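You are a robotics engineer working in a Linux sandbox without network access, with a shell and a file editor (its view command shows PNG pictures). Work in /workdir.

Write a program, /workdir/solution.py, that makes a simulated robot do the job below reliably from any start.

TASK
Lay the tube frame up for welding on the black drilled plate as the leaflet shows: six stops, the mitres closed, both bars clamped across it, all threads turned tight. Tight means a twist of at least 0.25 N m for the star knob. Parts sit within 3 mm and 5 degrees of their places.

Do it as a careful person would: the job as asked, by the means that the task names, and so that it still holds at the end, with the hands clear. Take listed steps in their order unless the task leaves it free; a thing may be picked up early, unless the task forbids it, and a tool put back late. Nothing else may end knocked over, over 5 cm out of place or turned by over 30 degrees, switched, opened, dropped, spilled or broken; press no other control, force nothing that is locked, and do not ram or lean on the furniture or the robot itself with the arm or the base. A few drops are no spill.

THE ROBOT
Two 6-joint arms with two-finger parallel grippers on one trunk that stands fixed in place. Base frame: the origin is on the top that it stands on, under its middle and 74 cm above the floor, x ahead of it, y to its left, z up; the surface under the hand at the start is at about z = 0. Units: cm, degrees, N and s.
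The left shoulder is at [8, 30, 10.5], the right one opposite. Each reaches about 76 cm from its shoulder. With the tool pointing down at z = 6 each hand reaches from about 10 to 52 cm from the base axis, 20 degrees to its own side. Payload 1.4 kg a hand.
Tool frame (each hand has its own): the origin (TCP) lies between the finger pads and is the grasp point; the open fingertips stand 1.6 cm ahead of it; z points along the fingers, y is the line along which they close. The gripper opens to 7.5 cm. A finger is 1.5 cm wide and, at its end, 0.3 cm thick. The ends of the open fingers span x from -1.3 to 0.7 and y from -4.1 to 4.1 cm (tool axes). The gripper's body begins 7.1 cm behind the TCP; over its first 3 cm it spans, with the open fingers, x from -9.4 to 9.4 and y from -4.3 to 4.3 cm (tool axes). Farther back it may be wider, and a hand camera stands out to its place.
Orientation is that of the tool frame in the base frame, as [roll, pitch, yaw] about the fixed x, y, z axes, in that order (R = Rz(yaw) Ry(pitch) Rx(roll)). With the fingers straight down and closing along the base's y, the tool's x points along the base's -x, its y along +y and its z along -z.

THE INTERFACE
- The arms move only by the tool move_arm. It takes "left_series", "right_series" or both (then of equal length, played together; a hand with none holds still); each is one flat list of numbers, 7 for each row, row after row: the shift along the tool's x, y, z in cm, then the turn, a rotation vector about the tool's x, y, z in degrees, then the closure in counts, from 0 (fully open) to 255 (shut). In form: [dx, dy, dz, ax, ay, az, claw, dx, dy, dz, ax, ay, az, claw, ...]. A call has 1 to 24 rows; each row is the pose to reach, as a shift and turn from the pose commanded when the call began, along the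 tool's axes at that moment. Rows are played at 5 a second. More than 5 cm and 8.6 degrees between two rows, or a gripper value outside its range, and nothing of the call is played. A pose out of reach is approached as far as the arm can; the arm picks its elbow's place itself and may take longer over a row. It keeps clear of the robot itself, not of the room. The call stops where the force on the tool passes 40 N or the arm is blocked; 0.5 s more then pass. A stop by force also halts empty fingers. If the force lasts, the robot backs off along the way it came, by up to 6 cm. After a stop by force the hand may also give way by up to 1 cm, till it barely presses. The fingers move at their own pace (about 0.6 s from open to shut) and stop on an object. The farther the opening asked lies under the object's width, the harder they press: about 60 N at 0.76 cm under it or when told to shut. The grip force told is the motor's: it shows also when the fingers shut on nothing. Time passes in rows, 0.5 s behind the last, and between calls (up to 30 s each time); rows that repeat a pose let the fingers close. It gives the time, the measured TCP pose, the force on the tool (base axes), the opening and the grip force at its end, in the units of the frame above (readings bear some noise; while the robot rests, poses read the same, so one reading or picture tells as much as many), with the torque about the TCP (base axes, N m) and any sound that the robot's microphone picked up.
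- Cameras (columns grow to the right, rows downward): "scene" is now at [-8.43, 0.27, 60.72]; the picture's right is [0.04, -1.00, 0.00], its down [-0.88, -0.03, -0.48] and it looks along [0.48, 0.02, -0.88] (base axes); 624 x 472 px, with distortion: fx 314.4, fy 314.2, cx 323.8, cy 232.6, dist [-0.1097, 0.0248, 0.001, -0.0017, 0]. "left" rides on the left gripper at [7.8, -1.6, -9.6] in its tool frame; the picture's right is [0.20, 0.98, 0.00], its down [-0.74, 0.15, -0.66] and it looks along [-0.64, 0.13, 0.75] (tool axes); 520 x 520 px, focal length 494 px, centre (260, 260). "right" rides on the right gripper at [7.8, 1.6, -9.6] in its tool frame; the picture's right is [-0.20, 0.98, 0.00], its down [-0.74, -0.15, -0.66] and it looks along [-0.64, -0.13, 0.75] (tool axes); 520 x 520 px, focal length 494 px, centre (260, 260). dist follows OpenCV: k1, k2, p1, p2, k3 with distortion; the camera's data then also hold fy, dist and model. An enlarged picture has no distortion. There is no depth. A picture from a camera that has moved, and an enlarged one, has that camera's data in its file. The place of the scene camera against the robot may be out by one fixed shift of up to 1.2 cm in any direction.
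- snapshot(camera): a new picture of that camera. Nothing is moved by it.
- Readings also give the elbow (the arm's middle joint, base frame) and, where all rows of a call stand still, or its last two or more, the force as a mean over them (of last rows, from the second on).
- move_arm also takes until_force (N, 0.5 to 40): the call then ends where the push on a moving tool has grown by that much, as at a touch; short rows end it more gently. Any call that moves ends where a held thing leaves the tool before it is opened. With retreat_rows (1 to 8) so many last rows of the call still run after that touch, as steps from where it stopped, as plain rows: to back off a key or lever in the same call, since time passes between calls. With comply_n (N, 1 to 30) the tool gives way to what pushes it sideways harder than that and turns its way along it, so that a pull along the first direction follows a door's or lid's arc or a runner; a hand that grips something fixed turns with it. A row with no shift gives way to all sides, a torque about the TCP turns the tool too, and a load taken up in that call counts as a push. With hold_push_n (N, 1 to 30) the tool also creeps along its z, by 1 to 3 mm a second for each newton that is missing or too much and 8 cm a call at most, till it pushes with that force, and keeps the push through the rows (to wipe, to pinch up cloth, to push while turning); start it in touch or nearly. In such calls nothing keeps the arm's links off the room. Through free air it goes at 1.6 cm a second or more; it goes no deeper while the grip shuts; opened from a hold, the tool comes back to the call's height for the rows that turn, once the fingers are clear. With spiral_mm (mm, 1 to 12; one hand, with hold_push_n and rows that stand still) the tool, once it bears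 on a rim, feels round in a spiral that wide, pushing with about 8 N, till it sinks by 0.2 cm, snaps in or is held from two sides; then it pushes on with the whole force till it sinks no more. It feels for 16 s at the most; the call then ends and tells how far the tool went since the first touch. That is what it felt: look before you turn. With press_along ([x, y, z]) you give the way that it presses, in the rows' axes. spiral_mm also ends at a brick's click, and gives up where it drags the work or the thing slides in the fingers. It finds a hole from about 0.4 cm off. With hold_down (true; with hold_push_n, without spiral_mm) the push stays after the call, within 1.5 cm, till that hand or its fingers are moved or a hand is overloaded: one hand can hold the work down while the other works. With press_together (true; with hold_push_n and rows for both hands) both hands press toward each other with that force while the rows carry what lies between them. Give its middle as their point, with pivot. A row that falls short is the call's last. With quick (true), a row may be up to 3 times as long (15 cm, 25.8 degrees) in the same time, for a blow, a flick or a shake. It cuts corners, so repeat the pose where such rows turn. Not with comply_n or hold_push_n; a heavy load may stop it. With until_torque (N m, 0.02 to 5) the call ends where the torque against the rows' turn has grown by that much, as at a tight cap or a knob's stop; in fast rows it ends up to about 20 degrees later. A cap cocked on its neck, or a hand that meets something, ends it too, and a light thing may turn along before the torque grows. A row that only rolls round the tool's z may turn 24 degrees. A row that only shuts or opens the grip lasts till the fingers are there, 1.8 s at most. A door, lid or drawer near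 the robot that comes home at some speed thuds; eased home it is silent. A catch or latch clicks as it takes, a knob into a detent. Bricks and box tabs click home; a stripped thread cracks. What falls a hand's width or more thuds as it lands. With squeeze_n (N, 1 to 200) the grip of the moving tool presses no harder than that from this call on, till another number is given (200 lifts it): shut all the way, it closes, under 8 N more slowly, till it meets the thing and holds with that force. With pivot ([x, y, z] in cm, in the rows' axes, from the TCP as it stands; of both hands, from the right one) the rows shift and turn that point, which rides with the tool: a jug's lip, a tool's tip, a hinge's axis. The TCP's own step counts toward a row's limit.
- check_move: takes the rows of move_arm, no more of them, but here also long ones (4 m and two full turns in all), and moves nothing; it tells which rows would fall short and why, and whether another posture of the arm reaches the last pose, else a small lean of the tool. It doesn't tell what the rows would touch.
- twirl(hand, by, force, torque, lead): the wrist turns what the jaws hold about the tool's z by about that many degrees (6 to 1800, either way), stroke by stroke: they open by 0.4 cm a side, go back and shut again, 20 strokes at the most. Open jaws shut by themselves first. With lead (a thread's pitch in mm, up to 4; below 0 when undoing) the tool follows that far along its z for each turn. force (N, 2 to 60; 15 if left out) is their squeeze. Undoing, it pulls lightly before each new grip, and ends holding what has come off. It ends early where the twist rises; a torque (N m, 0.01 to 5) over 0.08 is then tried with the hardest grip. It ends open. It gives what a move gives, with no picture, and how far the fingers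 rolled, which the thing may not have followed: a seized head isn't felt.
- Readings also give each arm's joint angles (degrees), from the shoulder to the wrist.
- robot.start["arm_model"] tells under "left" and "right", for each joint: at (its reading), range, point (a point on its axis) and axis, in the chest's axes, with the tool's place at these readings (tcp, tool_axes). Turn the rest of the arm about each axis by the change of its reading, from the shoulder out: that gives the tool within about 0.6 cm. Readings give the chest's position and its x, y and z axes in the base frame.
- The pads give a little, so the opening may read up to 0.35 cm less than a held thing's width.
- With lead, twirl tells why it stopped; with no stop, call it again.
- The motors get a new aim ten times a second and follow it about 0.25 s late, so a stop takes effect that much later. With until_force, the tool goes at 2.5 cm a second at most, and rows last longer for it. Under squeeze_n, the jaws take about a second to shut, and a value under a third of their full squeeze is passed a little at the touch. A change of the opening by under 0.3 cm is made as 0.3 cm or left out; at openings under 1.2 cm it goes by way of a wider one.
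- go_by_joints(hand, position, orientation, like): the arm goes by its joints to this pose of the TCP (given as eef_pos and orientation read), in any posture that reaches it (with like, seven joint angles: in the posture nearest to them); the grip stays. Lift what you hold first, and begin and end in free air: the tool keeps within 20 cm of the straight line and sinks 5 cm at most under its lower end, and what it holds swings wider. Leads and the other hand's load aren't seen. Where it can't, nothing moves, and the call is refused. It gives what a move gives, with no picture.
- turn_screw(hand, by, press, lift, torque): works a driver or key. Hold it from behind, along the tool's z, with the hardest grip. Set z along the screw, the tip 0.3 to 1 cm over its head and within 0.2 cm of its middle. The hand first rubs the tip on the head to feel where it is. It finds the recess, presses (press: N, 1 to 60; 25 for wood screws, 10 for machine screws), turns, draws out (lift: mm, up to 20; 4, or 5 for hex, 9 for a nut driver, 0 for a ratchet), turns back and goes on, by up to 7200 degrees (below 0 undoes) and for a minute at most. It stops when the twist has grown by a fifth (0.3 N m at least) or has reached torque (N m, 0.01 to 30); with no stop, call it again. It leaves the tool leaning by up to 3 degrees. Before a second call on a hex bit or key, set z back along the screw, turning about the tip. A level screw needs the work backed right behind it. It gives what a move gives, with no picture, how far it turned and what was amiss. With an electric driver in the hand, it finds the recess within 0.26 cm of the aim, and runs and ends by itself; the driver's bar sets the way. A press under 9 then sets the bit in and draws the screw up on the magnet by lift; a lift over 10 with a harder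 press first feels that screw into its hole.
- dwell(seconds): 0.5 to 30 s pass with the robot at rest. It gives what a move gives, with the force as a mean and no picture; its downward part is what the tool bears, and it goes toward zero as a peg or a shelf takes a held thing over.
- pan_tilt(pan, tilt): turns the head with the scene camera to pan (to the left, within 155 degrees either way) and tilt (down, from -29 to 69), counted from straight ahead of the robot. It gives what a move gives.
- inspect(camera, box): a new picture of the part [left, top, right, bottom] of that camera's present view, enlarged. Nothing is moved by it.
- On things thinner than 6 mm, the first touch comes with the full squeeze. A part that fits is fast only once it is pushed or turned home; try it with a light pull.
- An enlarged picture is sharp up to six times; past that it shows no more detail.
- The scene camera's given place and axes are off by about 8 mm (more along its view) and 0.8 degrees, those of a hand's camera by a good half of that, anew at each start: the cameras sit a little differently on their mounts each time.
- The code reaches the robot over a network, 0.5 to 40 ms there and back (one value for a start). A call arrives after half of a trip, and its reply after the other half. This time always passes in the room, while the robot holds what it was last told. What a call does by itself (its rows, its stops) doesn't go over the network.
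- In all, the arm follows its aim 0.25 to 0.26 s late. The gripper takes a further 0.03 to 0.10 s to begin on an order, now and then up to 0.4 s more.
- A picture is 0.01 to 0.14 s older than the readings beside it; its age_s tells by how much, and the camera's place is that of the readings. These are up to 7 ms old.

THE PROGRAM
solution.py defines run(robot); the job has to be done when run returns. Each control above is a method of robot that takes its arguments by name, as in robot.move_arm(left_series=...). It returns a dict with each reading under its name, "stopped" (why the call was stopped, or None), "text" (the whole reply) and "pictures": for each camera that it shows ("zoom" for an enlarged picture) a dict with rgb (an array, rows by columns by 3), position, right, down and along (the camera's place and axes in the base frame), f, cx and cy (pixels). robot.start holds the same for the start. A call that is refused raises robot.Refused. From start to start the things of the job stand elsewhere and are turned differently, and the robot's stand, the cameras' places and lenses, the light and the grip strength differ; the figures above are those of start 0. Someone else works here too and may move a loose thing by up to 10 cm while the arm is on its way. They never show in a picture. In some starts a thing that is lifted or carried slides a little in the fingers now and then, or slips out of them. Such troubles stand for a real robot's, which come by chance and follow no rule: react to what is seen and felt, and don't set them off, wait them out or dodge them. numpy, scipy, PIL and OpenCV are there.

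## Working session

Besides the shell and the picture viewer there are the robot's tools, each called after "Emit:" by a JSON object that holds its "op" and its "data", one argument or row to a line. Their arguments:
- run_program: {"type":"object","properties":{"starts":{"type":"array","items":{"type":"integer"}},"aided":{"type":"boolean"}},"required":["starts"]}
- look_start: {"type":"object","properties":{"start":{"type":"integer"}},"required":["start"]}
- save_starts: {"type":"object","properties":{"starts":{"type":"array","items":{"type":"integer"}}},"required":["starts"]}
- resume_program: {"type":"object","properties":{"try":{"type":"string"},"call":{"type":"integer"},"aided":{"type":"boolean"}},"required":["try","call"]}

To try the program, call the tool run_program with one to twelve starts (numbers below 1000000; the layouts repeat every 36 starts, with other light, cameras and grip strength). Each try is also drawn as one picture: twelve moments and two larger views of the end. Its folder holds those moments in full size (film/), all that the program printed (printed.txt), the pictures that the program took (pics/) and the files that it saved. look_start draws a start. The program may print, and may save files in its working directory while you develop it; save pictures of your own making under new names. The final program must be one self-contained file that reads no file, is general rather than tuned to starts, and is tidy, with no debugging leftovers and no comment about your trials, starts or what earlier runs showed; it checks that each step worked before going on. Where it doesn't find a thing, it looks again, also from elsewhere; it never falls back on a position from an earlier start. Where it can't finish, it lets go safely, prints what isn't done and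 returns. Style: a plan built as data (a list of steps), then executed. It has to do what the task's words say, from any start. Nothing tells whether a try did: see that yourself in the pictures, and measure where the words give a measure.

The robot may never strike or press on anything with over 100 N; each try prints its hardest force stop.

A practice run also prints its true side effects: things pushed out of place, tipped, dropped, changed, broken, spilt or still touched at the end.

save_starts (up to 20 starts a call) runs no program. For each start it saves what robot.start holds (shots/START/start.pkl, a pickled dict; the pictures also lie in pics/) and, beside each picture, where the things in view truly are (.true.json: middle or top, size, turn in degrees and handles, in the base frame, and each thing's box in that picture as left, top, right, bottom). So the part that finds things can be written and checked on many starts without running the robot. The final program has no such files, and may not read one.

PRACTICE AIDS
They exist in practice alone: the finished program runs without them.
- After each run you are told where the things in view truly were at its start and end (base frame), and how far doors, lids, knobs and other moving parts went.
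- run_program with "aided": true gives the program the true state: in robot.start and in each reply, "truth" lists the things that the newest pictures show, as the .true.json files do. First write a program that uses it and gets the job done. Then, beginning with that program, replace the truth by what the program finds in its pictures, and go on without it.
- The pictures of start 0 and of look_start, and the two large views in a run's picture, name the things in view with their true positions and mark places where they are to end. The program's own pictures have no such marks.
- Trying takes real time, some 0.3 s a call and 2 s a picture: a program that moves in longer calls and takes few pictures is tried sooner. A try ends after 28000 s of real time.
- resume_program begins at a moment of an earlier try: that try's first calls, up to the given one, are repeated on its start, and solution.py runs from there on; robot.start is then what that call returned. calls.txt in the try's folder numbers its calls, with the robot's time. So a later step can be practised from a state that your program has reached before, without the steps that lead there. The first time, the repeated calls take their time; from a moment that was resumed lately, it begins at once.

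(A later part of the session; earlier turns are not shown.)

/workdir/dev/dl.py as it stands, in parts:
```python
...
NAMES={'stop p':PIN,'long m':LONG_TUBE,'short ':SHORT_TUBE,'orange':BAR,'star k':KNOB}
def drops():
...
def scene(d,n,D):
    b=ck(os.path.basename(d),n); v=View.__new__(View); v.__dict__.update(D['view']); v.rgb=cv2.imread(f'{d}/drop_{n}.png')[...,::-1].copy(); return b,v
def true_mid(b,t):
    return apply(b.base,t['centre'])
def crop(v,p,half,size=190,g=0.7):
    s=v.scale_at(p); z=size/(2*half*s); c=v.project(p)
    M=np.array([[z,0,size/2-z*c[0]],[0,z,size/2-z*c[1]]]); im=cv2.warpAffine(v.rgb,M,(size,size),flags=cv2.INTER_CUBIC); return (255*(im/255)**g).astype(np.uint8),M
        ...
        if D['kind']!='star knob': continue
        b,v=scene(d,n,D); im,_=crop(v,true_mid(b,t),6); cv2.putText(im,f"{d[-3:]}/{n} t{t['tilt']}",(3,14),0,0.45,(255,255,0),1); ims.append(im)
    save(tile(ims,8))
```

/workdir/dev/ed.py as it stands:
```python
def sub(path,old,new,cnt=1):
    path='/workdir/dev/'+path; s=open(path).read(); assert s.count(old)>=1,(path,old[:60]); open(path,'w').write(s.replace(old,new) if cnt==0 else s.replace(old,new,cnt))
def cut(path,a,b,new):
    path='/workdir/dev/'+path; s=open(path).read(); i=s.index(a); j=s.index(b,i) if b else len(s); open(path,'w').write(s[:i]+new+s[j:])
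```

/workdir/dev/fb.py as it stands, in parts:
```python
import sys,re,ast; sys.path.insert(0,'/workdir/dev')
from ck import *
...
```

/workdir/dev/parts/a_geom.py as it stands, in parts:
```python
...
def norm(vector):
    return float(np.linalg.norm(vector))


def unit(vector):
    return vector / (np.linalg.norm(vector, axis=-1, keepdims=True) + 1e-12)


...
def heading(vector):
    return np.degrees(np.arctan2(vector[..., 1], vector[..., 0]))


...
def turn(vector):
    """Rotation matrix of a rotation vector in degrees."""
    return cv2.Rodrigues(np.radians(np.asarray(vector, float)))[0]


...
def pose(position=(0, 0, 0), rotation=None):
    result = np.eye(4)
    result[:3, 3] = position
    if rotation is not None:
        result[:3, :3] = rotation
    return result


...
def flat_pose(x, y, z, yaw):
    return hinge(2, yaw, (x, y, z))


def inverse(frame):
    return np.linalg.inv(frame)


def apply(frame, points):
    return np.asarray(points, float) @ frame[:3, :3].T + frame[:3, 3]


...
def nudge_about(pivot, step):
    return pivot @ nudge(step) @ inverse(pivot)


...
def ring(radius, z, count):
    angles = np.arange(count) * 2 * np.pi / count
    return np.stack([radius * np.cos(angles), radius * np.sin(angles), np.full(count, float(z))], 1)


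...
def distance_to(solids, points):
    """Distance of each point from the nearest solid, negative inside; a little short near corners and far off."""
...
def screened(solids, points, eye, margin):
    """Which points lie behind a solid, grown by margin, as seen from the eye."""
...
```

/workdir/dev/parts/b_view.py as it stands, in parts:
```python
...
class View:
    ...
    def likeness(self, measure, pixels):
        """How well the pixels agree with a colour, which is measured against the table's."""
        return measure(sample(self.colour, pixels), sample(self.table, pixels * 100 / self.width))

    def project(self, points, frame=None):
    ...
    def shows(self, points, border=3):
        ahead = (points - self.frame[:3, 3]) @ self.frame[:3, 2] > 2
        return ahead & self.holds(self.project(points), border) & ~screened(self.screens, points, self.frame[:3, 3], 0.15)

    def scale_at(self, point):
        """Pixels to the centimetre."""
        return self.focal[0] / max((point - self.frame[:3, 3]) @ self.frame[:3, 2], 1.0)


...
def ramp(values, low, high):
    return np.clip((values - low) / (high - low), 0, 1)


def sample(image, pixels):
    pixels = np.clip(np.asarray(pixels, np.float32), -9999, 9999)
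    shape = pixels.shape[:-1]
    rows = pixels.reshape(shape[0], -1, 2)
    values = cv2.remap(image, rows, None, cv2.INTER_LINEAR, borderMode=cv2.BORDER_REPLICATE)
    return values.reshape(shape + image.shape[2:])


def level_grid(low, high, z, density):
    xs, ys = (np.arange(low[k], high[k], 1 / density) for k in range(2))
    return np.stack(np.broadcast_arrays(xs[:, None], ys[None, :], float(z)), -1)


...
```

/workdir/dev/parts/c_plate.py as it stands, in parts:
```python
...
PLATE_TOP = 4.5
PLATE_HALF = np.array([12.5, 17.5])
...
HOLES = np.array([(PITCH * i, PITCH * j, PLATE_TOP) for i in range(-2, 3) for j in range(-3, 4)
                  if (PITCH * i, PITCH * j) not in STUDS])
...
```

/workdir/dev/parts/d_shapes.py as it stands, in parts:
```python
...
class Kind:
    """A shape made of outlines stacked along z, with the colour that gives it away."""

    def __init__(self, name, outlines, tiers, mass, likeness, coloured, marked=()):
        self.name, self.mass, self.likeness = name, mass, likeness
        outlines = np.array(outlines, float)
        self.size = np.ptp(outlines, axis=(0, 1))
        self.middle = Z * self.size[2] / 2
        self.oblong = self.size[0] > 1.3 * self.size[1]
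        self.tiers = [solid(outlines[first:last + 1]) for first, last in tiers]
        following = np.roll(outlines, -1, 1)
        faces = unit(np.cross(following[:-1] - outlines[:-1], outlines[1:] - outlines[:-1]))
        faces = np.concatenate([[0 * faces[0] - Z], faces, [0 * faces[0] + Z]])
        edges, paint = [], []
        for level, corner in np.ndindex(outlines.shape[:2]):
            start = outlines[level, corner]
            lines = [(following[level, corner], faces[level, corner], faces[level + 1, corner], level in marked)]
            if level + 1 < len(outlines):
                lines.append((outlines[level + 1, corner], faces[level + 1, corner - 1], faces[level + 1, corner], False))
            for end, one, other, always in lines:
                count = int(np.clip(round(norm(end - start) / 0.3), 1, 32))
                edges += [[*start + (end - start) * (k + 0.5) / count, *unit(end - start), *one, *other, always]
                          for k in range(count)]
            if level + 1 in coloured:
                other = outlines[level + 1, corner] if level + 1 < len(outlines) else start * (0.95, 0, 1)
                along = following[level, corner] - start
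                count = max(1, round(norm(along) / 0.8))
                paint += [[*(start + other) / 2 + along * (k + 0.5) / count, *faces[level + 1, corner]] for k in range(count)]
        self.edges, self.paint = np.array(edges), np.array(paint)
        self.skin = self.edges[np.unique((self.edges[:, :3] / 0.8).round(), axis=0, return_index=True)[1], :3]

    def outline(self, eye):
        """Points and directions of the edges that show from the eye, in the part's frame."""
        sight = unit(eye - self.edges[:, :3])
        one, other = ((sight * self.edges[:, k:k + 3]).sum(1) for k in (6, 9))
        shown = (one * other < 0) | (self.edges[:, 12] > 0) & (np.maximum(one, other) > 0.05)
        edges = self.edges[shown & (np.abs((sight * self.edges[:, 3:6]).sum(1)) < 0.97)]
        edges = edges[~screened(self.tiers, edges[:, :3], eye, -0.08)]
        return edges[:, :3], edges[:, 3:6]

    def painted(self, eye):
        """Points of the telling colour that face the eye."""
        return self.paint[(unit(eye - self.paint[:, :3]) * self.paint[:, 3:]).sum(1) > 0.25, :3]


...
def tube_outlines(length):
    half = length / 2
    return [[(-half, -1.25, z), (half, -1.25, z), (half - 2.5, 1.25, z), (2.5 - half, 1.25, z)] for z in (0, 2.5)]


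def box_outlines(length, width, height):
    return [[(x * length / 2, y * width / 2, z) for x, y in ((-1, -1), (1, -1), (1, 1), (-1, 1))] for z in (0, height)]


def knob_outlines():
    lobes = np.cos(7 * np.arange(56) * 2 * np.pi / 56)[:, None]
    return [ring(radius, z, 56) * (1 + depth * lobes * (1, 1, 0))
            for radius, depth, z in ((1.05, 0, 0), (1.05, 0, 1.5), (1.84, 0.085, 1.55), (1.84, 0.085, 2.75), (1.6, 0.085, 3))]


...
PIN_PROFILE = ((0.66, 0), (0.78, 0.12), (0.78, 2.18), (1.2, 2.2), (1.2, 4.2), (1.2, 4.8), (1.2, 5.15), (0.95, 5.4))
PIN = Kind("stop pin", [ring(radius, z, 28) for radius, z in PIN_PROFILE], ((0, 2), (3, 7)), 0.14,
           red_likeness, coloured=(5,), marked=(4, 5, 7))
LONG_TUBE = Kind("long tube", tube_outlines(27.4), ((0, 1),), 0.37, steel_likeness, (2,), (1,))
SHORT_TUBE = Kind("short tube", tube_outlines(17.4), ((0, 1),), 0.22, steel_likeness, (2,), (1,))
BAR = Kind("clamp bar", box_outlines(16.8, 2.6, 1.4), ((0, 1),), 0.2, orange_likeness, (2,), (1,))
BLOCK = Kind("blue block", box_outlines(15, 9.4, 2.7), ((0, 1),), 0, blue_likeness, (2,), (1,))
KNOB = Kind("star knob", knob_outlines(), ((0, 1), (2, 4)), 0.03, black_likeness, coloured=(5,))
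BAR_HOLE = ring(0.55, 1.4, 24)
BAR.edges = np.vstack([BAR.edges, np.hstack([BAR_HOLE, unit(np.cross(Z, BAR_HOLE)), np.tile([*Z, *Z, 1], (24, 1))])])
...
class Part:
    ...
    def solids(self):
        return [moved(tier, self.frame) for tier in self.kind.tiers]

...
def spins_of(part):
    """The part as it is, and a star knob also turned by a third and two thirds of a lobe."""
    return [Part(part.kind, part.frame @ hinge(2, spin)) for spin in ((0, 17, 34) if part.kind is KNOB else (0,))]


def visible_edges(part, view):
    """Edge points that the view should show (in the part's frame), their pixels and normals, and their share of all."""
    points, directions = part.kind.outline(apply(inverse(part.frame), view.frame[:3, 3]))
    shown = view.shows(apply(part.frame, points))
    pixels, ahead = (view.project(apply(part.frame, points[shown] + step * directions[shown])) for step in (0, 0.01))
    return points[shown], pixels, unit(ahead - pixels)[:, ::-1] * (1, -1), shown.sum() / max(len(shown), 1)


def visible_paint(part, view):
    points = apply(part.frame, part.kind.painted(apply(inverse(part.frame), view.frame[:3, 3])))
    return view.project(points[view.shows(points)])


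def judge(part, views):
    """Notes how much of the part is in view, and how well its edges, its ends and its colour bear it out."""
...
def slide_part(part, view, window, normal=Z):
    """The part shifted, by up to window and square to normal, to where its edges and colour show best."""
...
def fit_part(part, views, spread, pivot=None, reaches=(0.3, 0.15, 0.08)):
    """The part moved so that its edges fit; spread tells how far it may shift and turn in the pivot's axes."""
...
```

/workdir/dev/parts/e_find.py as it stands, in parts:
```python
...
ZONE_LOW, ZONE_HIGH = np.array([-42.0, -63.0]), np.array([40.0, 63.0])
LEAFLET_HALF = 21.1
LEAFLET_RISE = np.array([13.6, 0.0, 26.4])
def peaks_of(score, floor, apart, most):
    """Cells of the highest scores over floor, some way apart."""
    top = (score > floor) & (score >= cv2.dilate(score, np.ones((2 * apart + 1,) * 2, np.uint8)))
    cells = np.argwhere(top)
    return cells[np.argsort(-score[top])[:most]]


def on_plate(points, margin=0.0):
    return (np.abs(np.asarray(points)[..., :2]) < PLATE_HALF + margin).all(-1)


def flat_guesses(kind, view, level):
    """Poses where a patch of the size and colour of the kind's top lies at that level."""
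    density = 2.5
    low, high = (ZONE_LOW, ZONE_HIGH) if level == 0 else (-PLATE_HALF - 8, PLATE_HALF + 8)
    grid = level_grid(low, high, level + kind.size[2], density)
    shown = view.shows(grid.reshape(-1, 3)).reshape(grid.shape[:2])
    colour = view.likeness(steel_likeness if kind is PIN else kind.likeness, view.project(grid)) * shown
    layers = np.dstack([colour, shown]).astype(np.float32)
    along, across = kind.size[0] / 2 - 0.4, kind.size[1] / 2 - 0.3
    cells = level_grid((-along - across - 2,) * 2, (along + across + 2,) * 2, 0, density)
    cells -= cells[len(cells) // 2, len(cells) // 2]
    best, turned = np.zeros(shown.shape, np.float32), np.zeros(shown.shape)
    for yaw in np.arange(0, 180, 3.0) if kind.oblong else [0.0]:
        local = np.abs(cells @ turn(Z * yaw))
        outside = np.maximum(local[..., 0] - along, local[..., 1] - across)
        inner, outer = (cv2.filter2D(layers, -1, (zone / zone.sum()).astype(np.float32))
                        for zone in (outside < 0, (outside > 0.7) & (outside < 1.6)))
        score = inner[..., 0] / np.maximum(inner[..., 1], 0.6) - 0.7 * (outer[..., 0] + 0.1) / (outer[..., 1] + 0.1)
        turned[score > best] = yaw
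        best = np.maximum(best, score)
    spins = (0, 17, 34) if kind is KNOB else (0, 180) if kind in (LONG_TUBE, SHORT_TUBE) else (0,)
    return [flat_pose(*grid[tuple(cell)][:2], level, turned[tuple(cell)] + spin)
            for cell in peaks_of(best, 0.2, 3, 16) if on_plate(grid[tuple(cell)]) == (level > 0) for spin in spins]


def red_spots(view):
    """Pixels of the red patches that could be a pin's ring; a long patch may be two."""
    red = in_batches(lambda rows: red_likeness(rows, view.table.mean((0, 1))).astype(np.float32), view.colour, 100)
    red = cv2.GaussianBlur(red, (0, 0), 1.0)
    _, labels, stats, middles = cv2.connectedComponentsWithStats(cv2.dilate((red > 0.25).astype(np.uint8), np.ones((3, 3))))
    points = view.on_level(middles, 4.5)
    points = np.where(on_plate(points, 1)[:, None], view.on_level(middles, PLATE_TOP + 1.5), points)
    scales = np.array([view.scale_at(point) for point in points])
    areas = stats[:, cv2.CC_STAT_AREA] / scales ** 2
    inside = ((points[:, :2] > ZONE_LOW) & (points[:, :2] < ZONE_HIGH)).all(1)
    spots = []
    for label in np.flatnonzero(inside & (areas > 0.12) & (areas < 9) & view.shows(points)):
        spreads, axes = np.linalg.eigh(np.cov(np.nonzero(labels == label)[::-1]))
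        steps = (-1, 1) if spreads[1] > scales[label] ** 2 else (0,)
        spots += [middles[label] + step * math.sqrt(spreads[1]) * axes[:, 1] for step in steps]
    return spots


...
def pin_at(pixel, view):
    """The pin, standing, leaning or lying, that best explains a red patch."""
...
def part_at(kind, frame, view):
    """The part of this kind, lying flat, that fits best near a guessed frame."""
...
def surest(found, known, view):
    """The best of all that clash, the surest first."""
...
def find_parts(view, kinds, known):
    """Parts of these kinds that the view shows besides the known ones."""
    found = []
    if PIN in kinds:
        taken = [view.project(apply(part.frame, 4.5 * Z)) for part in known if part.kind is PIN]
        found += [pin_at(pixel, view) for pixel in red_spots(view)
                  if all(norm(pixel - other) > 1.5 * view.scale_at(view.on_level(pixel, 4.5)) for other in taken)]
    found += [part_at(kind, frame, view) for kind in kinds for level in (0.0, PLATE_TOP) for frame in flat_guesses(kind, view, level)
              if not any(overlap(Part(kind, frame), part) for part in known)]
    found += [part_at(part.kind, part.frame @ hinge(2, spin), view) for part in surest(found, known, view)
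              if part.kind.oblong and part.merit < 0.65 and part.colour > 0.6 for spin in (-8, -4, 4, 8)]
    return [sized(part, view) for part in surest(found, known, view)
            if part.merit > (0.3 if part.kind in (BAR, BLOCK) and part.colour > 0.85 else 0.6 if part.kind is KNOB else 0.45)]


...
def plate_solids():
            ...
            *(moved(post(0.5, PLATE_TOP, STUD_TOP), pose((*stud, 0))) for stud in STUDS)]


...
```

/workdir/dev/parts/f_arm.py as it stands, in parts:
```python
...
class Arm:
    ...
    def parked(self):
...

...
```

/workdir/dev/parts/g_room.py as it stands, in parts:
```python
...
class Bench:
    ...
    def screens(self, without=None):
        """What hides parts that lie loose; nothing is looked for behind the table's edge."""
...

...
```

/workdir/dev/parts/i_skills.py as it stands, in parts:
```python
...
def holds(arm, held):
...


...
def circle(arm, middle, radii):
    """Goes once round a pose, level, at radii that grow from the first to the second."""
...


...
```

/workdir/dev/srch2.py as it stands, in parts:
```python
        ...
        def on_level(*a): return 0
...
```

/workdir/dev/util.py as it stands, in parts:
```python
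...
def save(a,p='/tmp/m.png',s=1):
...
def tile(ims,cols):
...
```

View /tmp/m.png

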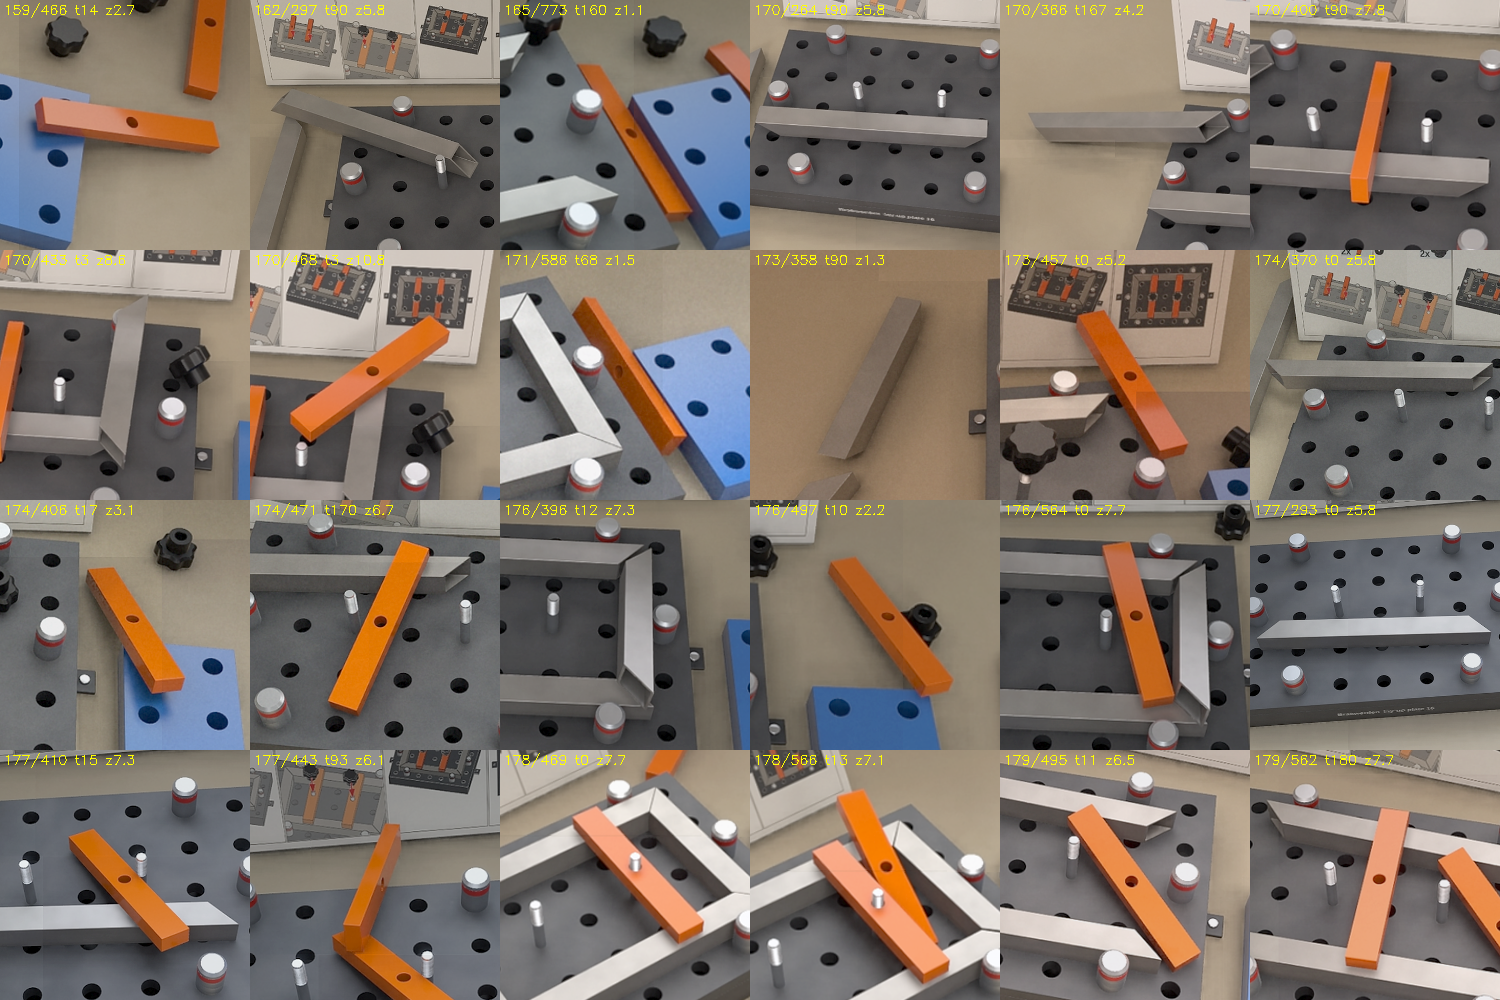

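```bash
cd /workdir/dev; cat > /tmp/e1.py <<'E'
import sys; sys.path.insert(0,'/workdir/dev')
from ed import *
P='parts/d_shapes.py'
sub(P,'''    """A shape made of outlines stacked along z, with the colour that gives it away."""

    def __init__(self, name, outlines, tiers, mass, likeness, coloured, marked=()):
        self.name, self.mass, self.likeness = name, mass, likeness
''','''    """A shape made of outlines stacked along z. A colour gives it away: that of one band, or of whatever faces up."""

    def __init__(self, name, outlines, tiers, mass, likeness, band=None, marked=()):
        self.name, self.mass, self.likeness, self.band = name, mass, likeness, band
''')
sub(P,'''            lines = [(following[level, corner], faces[level, corner], faces[level + 1, corner], level in marked)]
            if level + 1 < len(outlines):
                lines.append((outlines[level + 1, corner], faces[level + 1, corner - 1], faces[level + 1, corner], False))
            for end, one, other, always in lines:
                count = int(np.clip(round(norm(end - start) / 0.3), 1, 32))
                edges += [[*start + (end - start) * (k + 0.5) / count, *unit(end - start), *one, *other, always]
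                          for k in range(count)]
            if level + 1 in coloured:
                other = outlines[level + 1, corner] if level + 1 < len(outlines) else start * (0.95, 0, 1)
                along = following[level, corner] - start
                count = max(1, round(norm(along) / 0.8))
                paint += [[*(start + other) / 2 + along * (k + 0.5) / count, *faces[level + 1, corner]] for k in range(count)]
''','''            lines = [(following[level, corner], faces[level, corner], faces[level + 1, corner], level in marked)]
            if level + 1 < len(outlines):
                lines.append((outlines[level + 1, corner], faces[level + 1, corner - 1], faces[level + 1, corner], False))
            for end, one, other, always in lines:
                count = int(np.clip(round(norm(end - start) / 0.3), 1, 32))
                edges += [[*start + (end - start) * (k + 0.5) / count, *unit(end - start), *one, *other, always or self.oblong]
                          for k in range(count)]
        rims = [outlines[0] * (0.95, 0, 1), *outlines, outlines[-1] * (0.95, 0, 1)]
        for level, corner in np.ndindex(faces.shape[:2]):
            along = (following - outlines)[max(level - 1, 0), corner]
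            count = max(1, round(norm(along) / 0.8)) * (band in (level, None))
            paint += [[*(rims[level] + rims[level + 1])[corner] / 2 + along * (k + 0.5) / count, *faces[level, corner]]
                      for k in range(count)]
''')
sub(P,'''    def outline(self, eye):
        """Points and directions of the edges that show from the eye, in the part's frame."""
        sight = unit(eye - self.edges[:, :3])
        one, other = ((sight * self.edges[:, k:k + 3]).sum(1) for k in (6, 9))
        shown = (one * other < 0) | (self.edges[:, 12] > 0) & (np.maximum(one, other) > 0.05)
''','''    def bored(self, radius, z):
        """Adds the rim of a bore in the top or the bottom."""
        rim, normal = ring(radius, z, 24), Z if z else -Z
        self.edges = np.vstack([self.edges, np.hstack([rim, unit(np.cross(Z, rim)), np.tile([*normal, *normal, 1], (24, 1))])])
        return self

    def outline(self, eye, up):
        """Points and directions of the edges that show from the eye, all in the part's frame."""
        sight = unit(eye - self.edges[:, :3])
        one, other = ((sight * self.edges[:, k:k + 3]).sum(1) for k in (6, 9))
        lit = np.maximum(self.edges[:, 6:9] @ up, self.edges[:, 9:12] @ up) > (0.65 if self.oblong else -2)
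        shown = (one * other < 0) | (self.edges[:, 12] > 0) & lit & (np.maximum(one, other) > 0.05)
''')
sub(P,'''    def painted(self, eye):
        """Points of the telling colour that face the eye."""
        return self.paint[(unit(eye - self.paint[:, :3]) * self.paint[:, 3:]).sum(1) > 0.25, :3]
''','''    def painted(self, eye, up):
        """Points of the telling colour that face the eye."""
        points, normals = self.paint[:, :3], self.paint[:, 3:]
        return points[((unit(eye - points) * normals).sum(1) > 0.25) & (normals @ up > (-2 if self.band else 0.75))]
''')
cut(P,'PIN = Kind("stop pin"','KIT = {','''PIN = Kind("stop pin", [ring(radius, z, 28) for radius, z in PIN_PROFILE], ((0, 2), (3, 7)), 0.14,
           red_likeness, band=5, marked=(4, 5, 7))
LONG_TUBE = Kind("long tube", tube_outlines(27.4), ((0, 1),), 0.37, steel_likeness)
SHORT_TUBE = Kind("short tube", tube_outlines(17.4), ((0, 1),), 0.22, steel_likeness)
BAR = Kind("clamp bar", box_outlines(16.8, 2.6, 1.4), ((0, 1),), 0.2, orange_likeness).bored(0.55, 1.4)
BLOCK = Kind("blue block", box_outlines(15, 9.4, 2.7), ((0, 1),), 0, blue_likeness)
KNOB = Kind("star knob", knob_outlines(), ((0, 1), (2, 4)), 0.03, black_likeness, marked=(0,)).bored(0.52, 0)
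''')
sub(P,'''    points, directions = part.kind.outline(apply(inverse(part.frame), view.frame[:3, 3]))''','''    points, directions = part.kind.outline(apply(inverse(part.frame), view.frame[:3, 3]), part.frame[2, :3])''')
sub(P,'''part.kind.painted(apply(inverse(part.frame), view.frame[:3, 3])))''','''part.kind.painted(apply(inverse(part.frame), view.frame[:3, 3]), part.frame[2, :3]))''')
E
cat ed.py; python3 /tmp/e1.py; sed -n '/^PIN_SHANK/,/^KIT/p' parts/d_shapes.py; cat fb.py | head -50
```

```text
def sub(path,old,new,cnt=1):
    path='/workdir/dev/'+path; s=open(path).read(); assert s.count(old)>=1,(path,old[:60]); open(path,'w').write(s.replace(old,new) if cnt==0 else s.replace(old,new,cnt))
def cut(path,a,b,new):
    path='/workdir/dev/'+path; s=open(path).read(); i=s.index(a); j=s.index(b,i) if b else len(s); open(path,'w').write(s[:i]+new+s[j:])
PIN_SHANK = 2.2
PIN_PROFILE = ((0.66, 0), (0.78, 0.12), (0.78, 2.18), (1.2, 2.2), (1.2, 4.2), (1.2, 4.8), (1.2, 5.15), (0.95, 5.4))
PIN = Kind("stop pin", [ring(radius, z, 28) for radius, z in PIN_PROFILE], ((0, 2), (3, 7)), 0.14,
           red_likeness, band=5, marked=(4, 5, 7))
LONG_TUBE = Kind("long tube", tube_outlines(27.4), ((0, 1),), 0.37, steel_likeness)
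SHORT_TUBE = Kind("short tube", tube_outlines(17.4), ((0, 1),), 0.22, steel_likeness)
BAR = Kind("clamp bar", box_outlines(16.8, 2.6, 1.4), ((0, 1),), 0.2, orange_likeness).bored(0.55, 1.4)
BLOCK = Kind("blue block", box_outlines(15, 9.4, 2.7), ((0, 1),), 0, blue_likeness)
KNOB = Kind("star knob", knob_outlines(), ((0, 1), (2, 4)), 0.03, black_likeness, marked=(0,)).bored(0.52, 0)
KIT = {PIN: 6, LONG_TUBE: 2, SHORT_TUBE: 2, BAR: 2, KNOB: 2}
import sys,re,ast; sys.path.insert(0,'/workdir/dev')
from ck import *
from pano import pano
import io,contextlib,time
NAME={'stop p':PIN,'long m':LONG_TUBE,'short ':SHORT_TUBE,'orange':BAR,'star k':KNOB}
def run_of(s): return [r for r in (x.split('/')[-1] for x in sorted(glob.glob(f'/workdir/runs/*_start{s}'))) if 28<=int(r[:3])<=31][-1]
def first_ck(r):
    ns=sorted(int(f.split('_')[-1][:-4]) for f in glob.glob(f'/workdir/runs/{r}/ck_*.pkl')); return ck(r,ns[0])
def truth(r):
    T=[ast.literal_eval(l.split('truth ',1)[1]) for l in open(f'/workdir/runs/{r}/trace.txt') if '] truth ' in l][:2]; out=[]
    for t in T[0]+T[1]:
        if t[0] in NAME and t[1:4] not in [o[1:4] for o in out]: out.append(t)
    for cam in ('scene','left','right'):
        f=f"/workdir/shots/{r.split('start')[1]}/pics/000_{cam}.true.json"
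        for x in json.load(open(f))['things'] if glob.glob(f) else []:
            t=(x['name'][:6],*x['centre'],x['yaw'],x.get('tilt'))
            if t[0] in NAME and t[1:4] not in [o[1:4] for o in out]: out.append(t)
    return out
def view_of(r,b):
    v=View.__new__(View); v.__dict__.update(pickle.load(open(f'/workdir/dev/b/v{r.split("start")[1]}.pkl','rb')))
    for k in ('table','colour','grey','shade'): v.__dict__.pop(k,None)
    return v
def report(s,b,T):
    left=list(b.loose); out=f'{s}: n={len(T)} '; errs=[]
    for t in T:
        c=[p for p in left if p.kind is NAME[t[0]] and norm(apply(inverse(b.base),p.middle)-t[1:4])<2]
        if not c: out+=f' MISS{t}'; continue
        p=c[0]; left.remove(p); errs.append(norm(apply(inverse(b.base),p.middle)-t[1:4]))
        if t[5] or p.tilt>3 or p.merit<0.6: out+=f' [{t[0]} {t[1:3]} tilt {t[5]}/{p.tilt:.0f} m{p.merit:.2f}]'
    for p in left:
        if p.kind is not BLOCK: out+=f' EXTRA({p.kind.name},{apply(inverse(b.base),p.middle).round(1)},{p.merit:.2f})'
    if not any(p.kind is BLOCK for p in b.loose): out+=' NOBLOCK'
    print(out,f'err {max(errs):.2f}',flush=True)
if __name__=='__main__':
    redo=sys.argv[1]=='redo'
    for s in (map(int,sys.argv[2:]) if sys.argv[2:] else range(36)):
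        r=run_of(s); b=first_ck(r); b.dice=np.random.default_rng(0)
        b.loose=[]; b.placed={}; b.phantoms=[]; b.failures=[]; b.carry=None; b.tight=set()
        for a in b.arms.values(): a.q=a.parked.copy()
        t0=time.time(); v=view_of(r,b); b.take_stock(v); print(f'{time.time()-t0:.0f}s',end=' ')
        report(s,b,truth(r)); objs={id(v):k for k,v in vars(lib).items() if isinstance(v,(Kind,type)) and getattr(v,'__module__',None)=='lib'}; objs[id(b.robot)]='robot'
        class P(pickle.Pickler):
            def persistent_id(s,o): return objs.get(id(o))
        b.head.wide.__dict__={k:v for k,v in b.head.wide.__dict__.items() if k not in ('colour','grey','shade')}
        P(open(f'/workdir/dev/b/{s}.pkl','wb')).dump(b)
```

```bash
cd /workdir/dev; cat > /tmp/e2.py <<'E'
import sys; sys.path.insert(0,'/workdir/dev')
from ed import *
P='parts/e_find.py'
cut(P,'def flat_guesses','def red_spots','''def patches(kind, grid, colour, shown):
    """Points of a level grid, with headings, where a patch of colour has the size of the kind's top."""
    layers = np.dstack([colour * shown, shown]).astype(np.float32)
    along, across = kind.size[0] / 2 - 0.4, kind.size[1] / 2 - 0.3
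    cells = level_grid((-along - across - 2,) * 2, (along + across + 2,) * 2, 0, DENSITY)
    cells -= cells[len(cells) // 2, len(cells) // 2]
    best, turned = np.zeros(shown.shape, np.float32), np.zeros(shown.shape)
    for yaw in np.arange(0, 180, 3.0) if kind.oblong else [0.0]:
        local = np.abs(cells @ turn(Z * yaw))
        outside = np.maximum(local[..., 0] - along, local[..., 1] - across)
        inner, outer = (cv2.filter2D(layers, -1, (zone / zone.sum()).astype(np.float32))
                        for zone in (outside < 0, (outside > 0.7) & (outside < 1.6)))
        score = inner[..., 0] / np.maximum(inner[..., 1], 0.6) - 0.7 * (outer[..., 0] + 0.1) / (outer[..., 1] + 0.1)
        turned[score > best] = yaw
        best = np.maximum(best, score)
    return [(grid[tuple(cell)], turned[tuple(cell)]) for cell in peaks_of(best, 0.2, 3, 16)]


def flat_guesses(kind, view, level):
    """Poses where a patch of the size and colour of the kind's top lies at that level."""
    low, high = (ZONE_LOW, ZONE_HIGH) if level == 0 else (-PLATE_HALF - 8, PLATE_HALF + 8)
    grid = level_grid(low, high, level + kind.size[2], DENSITY)
    shown = view.shows(grid.reshape(-1, 3)).reshape(grid.shape[:2])
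    colour = view.likeness(steel_likeness if kind is PIN else kind.likeness, view.project(grid))
    spins = (0, 17, 34) if kind is KNOB else (0, 180) if kind in (LONG_TUBE, SHORT_TUBE) else (0,)
    return [flat_pose(*point[:2], level, yaw + spin)
            for point, yaw in patches(kind, grid, colour, shown) if on_plate(point) == (level > 0) for spin in spins]


''')
sub(P,'LEAFLET_HALF = 21.1','DENSITY = 2.5\nLEAFLET_HALF = 21.1')
E
python3 /tmp/e2.py; cat > parts/e_stray.py <<'E'


# ---------------------------------------------------------------- finding things that have fallen

TILTS = {PIN: ((0, 1), (20, 8), (45, 12), (70, 18), (90, 18), (110, 18), (180, 1)),
         KNOB: ((0, 1), (30, 8), (61, 18), (90, 18), (120, 12), (150, 8), (180, 1))}


def relief_of(solids):
    """Height of the table and of the solids on it all over the zone; each solid is taken a little narrower."""
    cells = level_grid(ZONE_LOW, ZONE_HIGH, 0, DENSITY)
    relief = np.zeros(cells.shape[:2])
    for planes in solids:
        upward = planes[planes[:, 2] > 0.01]
        tops = cells + Z * (-(cells @ upward[:, :3].T + upward[:, 3]) / upward[:, 2]).min(2, keepdims=True)
        relief = np.where(distance_to([planes], tops) < 0.01, np.maximum(relief, tops[..., 2]), relief)
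    return cv2.erode(relief, np.ones((3, 3), np.uint8))


def rests(kind, rotations, anchor, point, eye, relief):
    """The parts, turned in one of these ways, that are borne up with their anchor on the line from the eye to a point."""
    places = eye + np.outer((np.arange(0.5, 13, 0.3) - eye[2]) / (point - eye)[2], point - eye)
    arms = (kind.skin - anchor) @ np.swapaxes(rotations, 1, 2)
    points = places[:, None, None] + arms
    cells = np.clip(((points[..., :2] - ZONE_LOW) * DENSITY).round().astype(int), 0, np.array(relief.shape) - 1)
    gaps = points[..., 2] - relief[cells[..., 0], cells[..., 1]]
    lowest, parts = gaps.min(2), []
    for place, way in np.argwhere(np.abs(lowest) < 0.17):
        feet = (kind.skin[gaps[place, way] < lowest[place, way] + 0.4] - kind.middle) @ rotations[way].T
        if (feet @ ring(1, 0, 8).T).max(0).min() > -0.7:
            parts.append(Part(kind, pose(places[place] - lowest[place, way] * Z, rotations[way]) @ pose(-anchor)))
    return parts


def beam_rotations(kind, sight, yaw):
    """The ways, pitched and rolled, in which a beam looks like a level one of that heading along a line of sight."""
    across = unit(np.cross(turn(Z * yaw)[:, 0], sight))
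    level = unit(np.cross(Z, across))
    axes = [turn(across * pitch) @ level for pitch in np.arange(-45, 46, 3)]
    return np.array([turn(Z * heading(axis)) @ turn(Y * -math.degrees(math.asin(axis[2]))) @ turn(X * roll)
                     for axis in axes for roll in np.arange(0, 180 if kind is BAR else 360, 22.5)])


def stray_patches(kind, view, known):
    """Patches of a beam's or a knob's colour that no known part explains; on the plate a knob shows by its dark flanks."""
    grid = level_grid(ZONE_LOW, ZONE_HIGH, PLATE_TOP + 0.2, DENSITY)
    pixels, eye = view.project(grid), view.frame[:3, 3]
    colour, top = view.likeness(kind.likeness, pixels), on_plate(grid)
    alike_ones = [planes for part in known if part.kind.likeness is kind.likeness or part.kind is PIN for planes in part.solids]
    ground = view.on_level(pixels, 0).reshape(-1, 3)
    shown = view.holds(pixels) & ~screened(alike_ones, ground, eye, 0.3).reshape(top.shape)
    shown &= ~screened(view.screens, view.on_level(pixels, 10).reshape(-1, 3), eye, 0).reshape(top.shape)
    if kind is KNOB:
        colour *= ~screened(plate_solids()[:1], ground, eye, 0.3).reshape(top.shape)
        if (top & shown).any():
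            grey = sample(view.grey, pixels)
            colour += top * ramp(grey / np.median(grey[top & shown]), 0.85, 0.6)
        shown &= np.linalg.norm(grid[:, :, None, :2] - HOLES[:, :2], axis=3).min(2) > 1.0
    return patches(kind, grid, colour, shown)


def face_up(part):
    """A beam that is upside down counts as one that lies the right way up, its ends swapped."""
    flip = part.kind.oblong and part.frame[2, 2] < -0.1
    return Part(part.kind, part.frame @ nudge_about(pose(part.kind.middle), 180.0 * flip * np.eye(6)[4]))


def find_strays(view, kind, known, relief):
    """Parts of a kind that rest in any way, on anything that is known, the best for each patch of its colour."""
    eye, found = view.frame[:3, 3], []
    if kind is PIN:
        spots = [(view.on_level(pixel, PLATE_TOP), 0) for pixel in free_red_spots(view, known)]
    else:
        spots = stray_patches(kind, view, known)[:8]
    for point, yaw in spots:
        rotations = beam_rotations(kind, point - eye, yaw) if kind.oblong else np.array(
            [turn(Z * toward) @ turn(Y * tilt) for tilt, count in TILTS[kind] for toward in np.arange(count) * 360 / count])
        trials = [trial for part in rests(kind, rotations, 4.5 * Z if kind is PIN else kind.middle, point, eye, relief)
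                  for trial in spins_of(face_up(part))]
        trials = [judge(slide_part(trial, view, 1.4), [view]) for trial in trials]
        for reaches, count in (((0.45, 0.3), 12), ((0.3, 0.15, 0.08), 4)):
            trials = sorted(trials, key=lambda trial: -trial.merit)[:count]
            trials = [slide_part(trial, view, 2.4) if kind.oblong else trial for trial in trials]
            trials = [fit_part(trial, [view], (0.5, 0.5, 0.1, 4, 4, 8), pose(trial.middle), reaches) for trial in trials]
        found += trials
    return [part for part in found if part.seen > 0.3]
E
cat > /tmp/e3.py <<'E'
import sys; sys.path.insert(0,'/workdir/dev')
from ed import *
P='parts/e_find.py'
sub(P,'''def red_spots(view):
    """Pixels of the red patches that could be a pin's ring; a long patch may be two."""''','''def red_spots(view, known):
    """Pixels of the red patches that could be the ring of a pin that is not among the known; a long patch may be two."""''')
sub(P,'''    return spots
''','''    taken = [view.project(apply(part.frame, 4.5 * Z)) for part in known if part.kind is PIN]
    return [spot for spot in spots if all(norm(spot - other) > 1.5 * view.scale_at(view.on_level(spot, 4.5)) for other in taken)]
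''')
cut(P,'''    found = []
    if PIN in kinds:''','    found += [part_at(kind, frame, view) for kind','''    found = [pin_at(pixel, view) for pixel in red_spots(view, known)] if PIN in kinds else []
''')
sub('parts/e_stray.py','free_red_spots','red_spots')
E
python3 /tmp/e3.py
cat > st.py <<'E'
from dl import *
import time
sel=sys.argv[1]; part=int(sys.argv[2]) if len(sys.argv)>2 else None; ims=[]
for k,(d,n,t,D) in enumerate([x for x in drops() if sel in x[3]['kind'] or sel in f'{x[0][-3:]}/{x[1]}']):
    if part is not None and k%2!=part: continue
    b,v=scene(d,n,D); kind=NAMES[t['name'][:6]]; m=true_mid(b,t); t0=time.time()
    for a in b.arms.values(): a.q=a.parked.copy()
    T=[(NAMES[x['name'][:6]],true_mid(b,x)) for x in D['truth'] if x['name'][:6] in NAMES and x is not t]
    b.loose=[p for p in b.loose if p.kind is BLOCK or any(k_ is p.kind and norm(c-p.middle)<1.5 for k_,c in T)]
    v.screens=b.screens()+[pl for p in b.parts() for pl in p.solids]
    rel=relief_of(b.solids()); t1=time.time()
    S=surest(find_strays(v,kind,b.parts(),rel),b.parts(),v); t2=time.time()
    F=find_parts(v,[kind],b.parts())
    near=lambda L:[p for p in L if norm(v.project(p.middle)-v.project(m))<4*v.scale_at(m)]
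    f=lambda p:f'm{p.merit:.2f} s{p.support:.2f} c{p.colour:.2f} t{p.tilt:.0f} err {(p.middle-m).round(1)}'
    print(d[-3:],n,kind.name[:5],'t',t['tilt'],'z',t['centre'][2],f'{t1-t0:.0f}+{t2-t1:.0f}s','|',*[f(p) for p in near(S)[:1]],'| flat',*[f(p) for p in near(F)[:1]],'| else',[round(float(p.merit),2) for p in S if p not in near(S)][:2],flush=True)
    im,M=crop(v,m,max(kind.size)*0.6+1.5,250)
    for p in near(S)[:1]:
        for x in visible_edges(p,v)[1]*M[0,0]+M[:,2]: cv2.circle(im,(int(x[0]*16),int(x[1]*16)),10,(0,255,0),-1,cv2.LINE_AA,4)
    cv2.putText(im,f"{d[-3:]}/{n} t{t['tilt']}",(3,14),0,0.45,(255,255,0),1); ims.append(im)
save(tile(ims,6),f'/tmp/m{part or ""}.png')
E
(OMP_NUM_THREADS=1 python3 st.py knob 0 > /tmp/o0 2>&1 &  OMP_NUM_THREADS=1 python3 st.py knob 1 > /tmp/o1 2>&1; wait); cat /tmp/o0 /tmp/o1
```

```text
126 470 star  t 0 z 6.0 0+5s | | flat | else []
159 535 star  t 180 z 1.5 0+12s | m0.87 s0.87 c1.00 t179 err [ 0.1 -0.2 -0.2] | flat | else [0.94, 0.87]
162 366 star  t 68 z 6.0 0+12s | m0.82 s0.82 c0.95 t60 err [-0.5  0.7  0.2] | flat | else [0.72, 0.46]
170 297 star  t 60 z 6.2 0+4s | | flat | else []
171 524 star  t 0 z 1.5 0+5s | m0.86 s0.87 c0.99 t1 err [ 0.5 -0.1 -0.1] | flat m0.87 s0.87 c0.99 t0 err [ 0.5 -0.  -0. ] | else [0.81]
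173 392 star  t 0 z 10.8 0+7s | | flat | else [0.45, 0.36]
174 306 star  t 180 z 6.0 0+8s | m0.92 s0.94 c0.93 t177 err [ 0.2 -0.4 -0.1] | flat m0.62 s0.67 c0.97 t0 err [-0.9 -0.4 -0. ] | else [0.48, 0.48]
176 429 star  t 180 z 1.5 0+5s | m0.90 s0.90 c0.99 t177 err [ 0.7 -1.  -0.2] | flat | else []
177 328 star  t 90 z 2.0 0+6s | m0.67 s0.71 c0.99 t62 err [-2.   0.3 -0.4] | flat m0.65 s0.65 c0.99 t0 err [-1.1 -0.3 -0.5] | else [0.6, 0.55]
178 534 star  t 180 z 1.5 0+10s | m0.85 s0.85 c1.00 t178 err [ 0.1 -0.8 -0.2] | flat m0.65 s0.65 c1.00 t0 err [-0.8 -0.7 -0. ] | else [0.92, 0.59]
179 461 star  t 180 z 1.5 0+6s | m0.97 s0.97 c0.97 t179 err [-0.8 -0.7 -0.3] | flat | else []
159 500 star  t 180 z 1.5 0+13s | m0.94 s0.94 c1.00 t179 err [ 0.2 -0.2 -0.3] | flat | else [0.84, 0.83]
162 329 star  t 0 z 2.9 0+13s | m0.68 s0.68 c0.98 t58 err [ 0.8  0.3 -0.2] | flat | else [0.55, 0.46]
165 743 star  t 0 z 6.0 0+4s | | flat | else [0.72, 0.54]
170 335 star  t 180 z 1.5 0+7s | m0.86 s0.86 c1.00 t178 err [-0.3  0.2 -0.2] | flat | else [0.9, 0.4]
171 555 star  t 180 z 1.5 0+6s | m0.89 s0.89 c0.97 t179 err [ 0.6 -0.3 -0.2] | flat | else [0.77]
173 424 star  t 0 z 6.0 0+7s | | flat m0.64 s0.76 c0.71 t0 err [-0.8 -0.1 -0. ] | else [0.48, 0.4]
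174 339 star  t 180 z 1.5 0+7s | m0.94 s0.94 c0.97 t178 err [ 0.4 -0.5 -0.2] | flat | else [0.49]
176 464 star  t 180 z 1.5 0+5s | m0.84 s0.84 c0.99 t176 err [ 0.6 -1.1 -0.2] | flat | else [0.87]
178 500 star  t 60 z 1.7 0+10s | m0.89 s0.90 c0.95 t63 err [-0.1 -1.2 -0.1] | flat | else [0.53, 0.39]
179 427 star  t 0 z 4.3 0+6s | m0.79 s0.97 c0.76 t1 err [ 1.2 -1.3 -2.8] | flat | else []
```

```bash
cd /workdir/dev; cat > /tmp/e4.py <<'E'
import sys; sys.path.insert(0,'/workdir/dev')
from ed import *
P='parts/e_stray.py'
sub(P,'''on it all over the zone; each solid is taken a little narrower."""''','''on it all over the zone: the least and the most close by."""''')
sub(P,'''    return cv2.erode(relief, np.ones((3, 3), np.uint8))''','''    return np.array([spread(relief, np.ones((3, 3), np.uint8)) for spread in (cv2.erode, cv2.dilate)], np.float32)''')
cut(P,'''    cells = np.clip(((points''','def beam_rotations','''    cells = np.clip(((points[..., :2] - ZONE_LOW) * DENSITY).round().astype(int), 0, np.array(relief.shape[1:]) - 1)
    gaps = points[..., 2] - relief[:, cells[..., 0], cells[..., 1]]
    free, gaps = gaps[0].min(2) > -0.15, np.where(gaps > -0.15, gaps, np.inf).min(0)
    lowest, parts = gaps.min(2), []
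    for place, way in np.argwhere(free & (lowest < 0.15)):
        feet = (kind.skin[gaps[place, way] < lowest[place, way] + 0.4] - kind.middle) @ rotations[way].T
        if (feet @ ring(1, 0, 8).T).max(0).min() > -0.7:
            parts.append(Part(kind, pose(places[place] - lowest[place, way] * Z, rotations[way]) @ pose(-anchor)))
    return parts


''')
cut(P,'def stray_patches','def face_up','''def stray_patches(kind, view, known):
    """Patches of a beam's or a knob's colour that no known part explains; on the bare plate a knob shows by its edges."""
    grid = level_grid(ZONE_LOW, ZONE_HIGH, PLATE_TOP + 0.1, DENSITY)
    pixels = view.project(grid)

    def behind(solids, level, margin):
        return screened(solids, view.on_level(pixels, level).reshape(-1, 3), view.frame[:3, 3], margin).reshape(grid.shape[:2])

    same = [planes for part in known if part.kind.likeness is kind.likeness or part.kind is PIN for planes in part.solids]
    shown = view.holds(pixels) & ~behind(same, 0, 0.3) & ~behind(view.screens, 11, 0)
    colour = view.likeness(kind.likeness, pixels)
    if kind is KNOB:
        bare = behind(plate_solids(), 0, 0.3) & ~behind([planes for part in known for planes in part.solids], PLATE_TOP, -0.2)
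        contrast = cv2.morphologyEx(sample(view.shade, pixels).mean(2), cv2.MORPH_GRADIENT, np.ones((3, 3), np.uint8))
        colour = np.where(bare, ramp(contrast, 0.06, 0.2), colour)
        smooth = on_plate(grid, -0.7) & (np.linalg.norm(grid[:, :, None, :2] - HOLES[:, :2], axis=3).min(2) > 1.4)
        shown &= ~bare | smooth & ~behind(plate_solids()[2:] + [planes for part in known for planes in part.solids], PLATE_TOP, 0.6)
    return patches(kind, grid, colour, shown)


''')
E
python3 /tmp/e4.py; (OMP_NUM_THREADS=1 python3 st.py knob 0 > /tmp/o0 2>&1 &  OMP_NUM_THREADS=1 python3 st.py knob 1 > /tmp/o1 2>&1; wait); cat /tmp/o0 /tmp/o1 | cut -c1-150
```

```text
126 470 star  t 0 z 6.0 0+4s | | flat | else []
159 535 star  t 180 z 1.5 0+9s | m0.88 s0.88 c1.00 t179 err [ 0.1 -0.2 -0.3] | flat | else [0.95, 0.81]
162 366 star  t 68 z 6.0 0+14s | | flat | else [0.89, 0.54]
170 297 star  t 60 z 6.2 0+7s | m0.90 s0.90 c0.97 t61 err [-0.1  0.3 -0.1] | flat | else [0.34]
171 524 star  t 0 z 1.5 0+7s | m0.85 s0.86 c0.99 t1 err [ 0.5 -0.1 -0.1] | flat m0.87 s0.87 c0.99 t0 err [ 0.5 -0.  -0. ] | else []
173 392 star  t 0 z 10.8 0+7s | m0.64 s0.64 c0.97 t130 err [ 3.4  1.9 -3.7] | flat | else [0.49]
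174 306 star  t 180 z 6.0 0+8s | | flat m0.62 s0.67 c0.97 t0 err [-0.9 -0.4 -0. ] | else [0.49, 0.46]
176 429 star  t 180 z 1.5 0+5s | m0.91 s0.91 c0.99 t177 err [ 0.6 -1.  -0.1] | flat | else []
177 328 star  t 90 z 2.0 0+8s | m0.68 s0.69 c0.99 t61 err [-1.7  0.1 -0.2] | flat m0.65 s0.65 c0.99 t0 err [-1.1 -0.3 -0.5] | else [0.45]
178 534 star  t 180 z 1.5 0+18s | m0.85 s0.85 c1.00 t178 err [ 0.1 -0.8 -0.2] | flat m0.65 s0.65 c1.00 t0 err [-0.8 -0.7 -0. ] | else [0.91, 0.82]
179 461 star  t 180 z 1.5 0+12s | m0.97 s0.97 c0.97 t179 err [-0.8 -0.7 -0.3] | flat | else [0.85]
159 500 star  t 180 z 1.5 0+8s | m0.95 s0.95 c1.00 t179 err [ 0.2 -0.2 -0.3] | flat | else [0.81, 0.81]
162 329 star  t 0 z 2.9 0+12s | m0.89 s0.97 c1.00 t3 err [ 0.3  0.4 -0.2] | flat | else [0.47, 0.39]
165 743 star  t 0 z 6.0 0+5s | | flat | else []
170 335 star  t 180 z 1.5 0+7s | m0.85 s0.85 c1.00 t178 err [-0.3  0.2 -0.2] | flat | else [0.9]
171 555 star  t 180 z 1.5 0+6s | m0.89 s0.89 c0.96 t179 err [ 0.6 -0.3 -0.2] | flat | else []
173 424 star  t 0 z 6.0 0+7s | | flat m0.64 s0.76 c0.71 t0 err [-0.8 -0.1 -0. ] | else [0.71, 0.45]
174 339 star  t 180 z 1.5 0+9s | m0.95 s0.95 c0.97 t178 err [ 0.4 -0.5 -0.2] | flat | else [0.53, 0.49]
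176 464 star  t 180 z 1.5 0+6s | m0.84 s0.84 c0.99 t176 err [ 0.7 -1.1 -0.2] | flat | else [0.87]
178 500 star  t 60 z 1.7 0+19s | m0.92 s0.94 c0.97 t63 err [-0.1 -1.2 -0.1] | flat | else [0.82, 0.76]
179 427 star  t 0 z 4.3 0+11s | m0.87 s0.97 c0.77 t3 err [-0.9 -0.6 -0.2] | flat | else []
```

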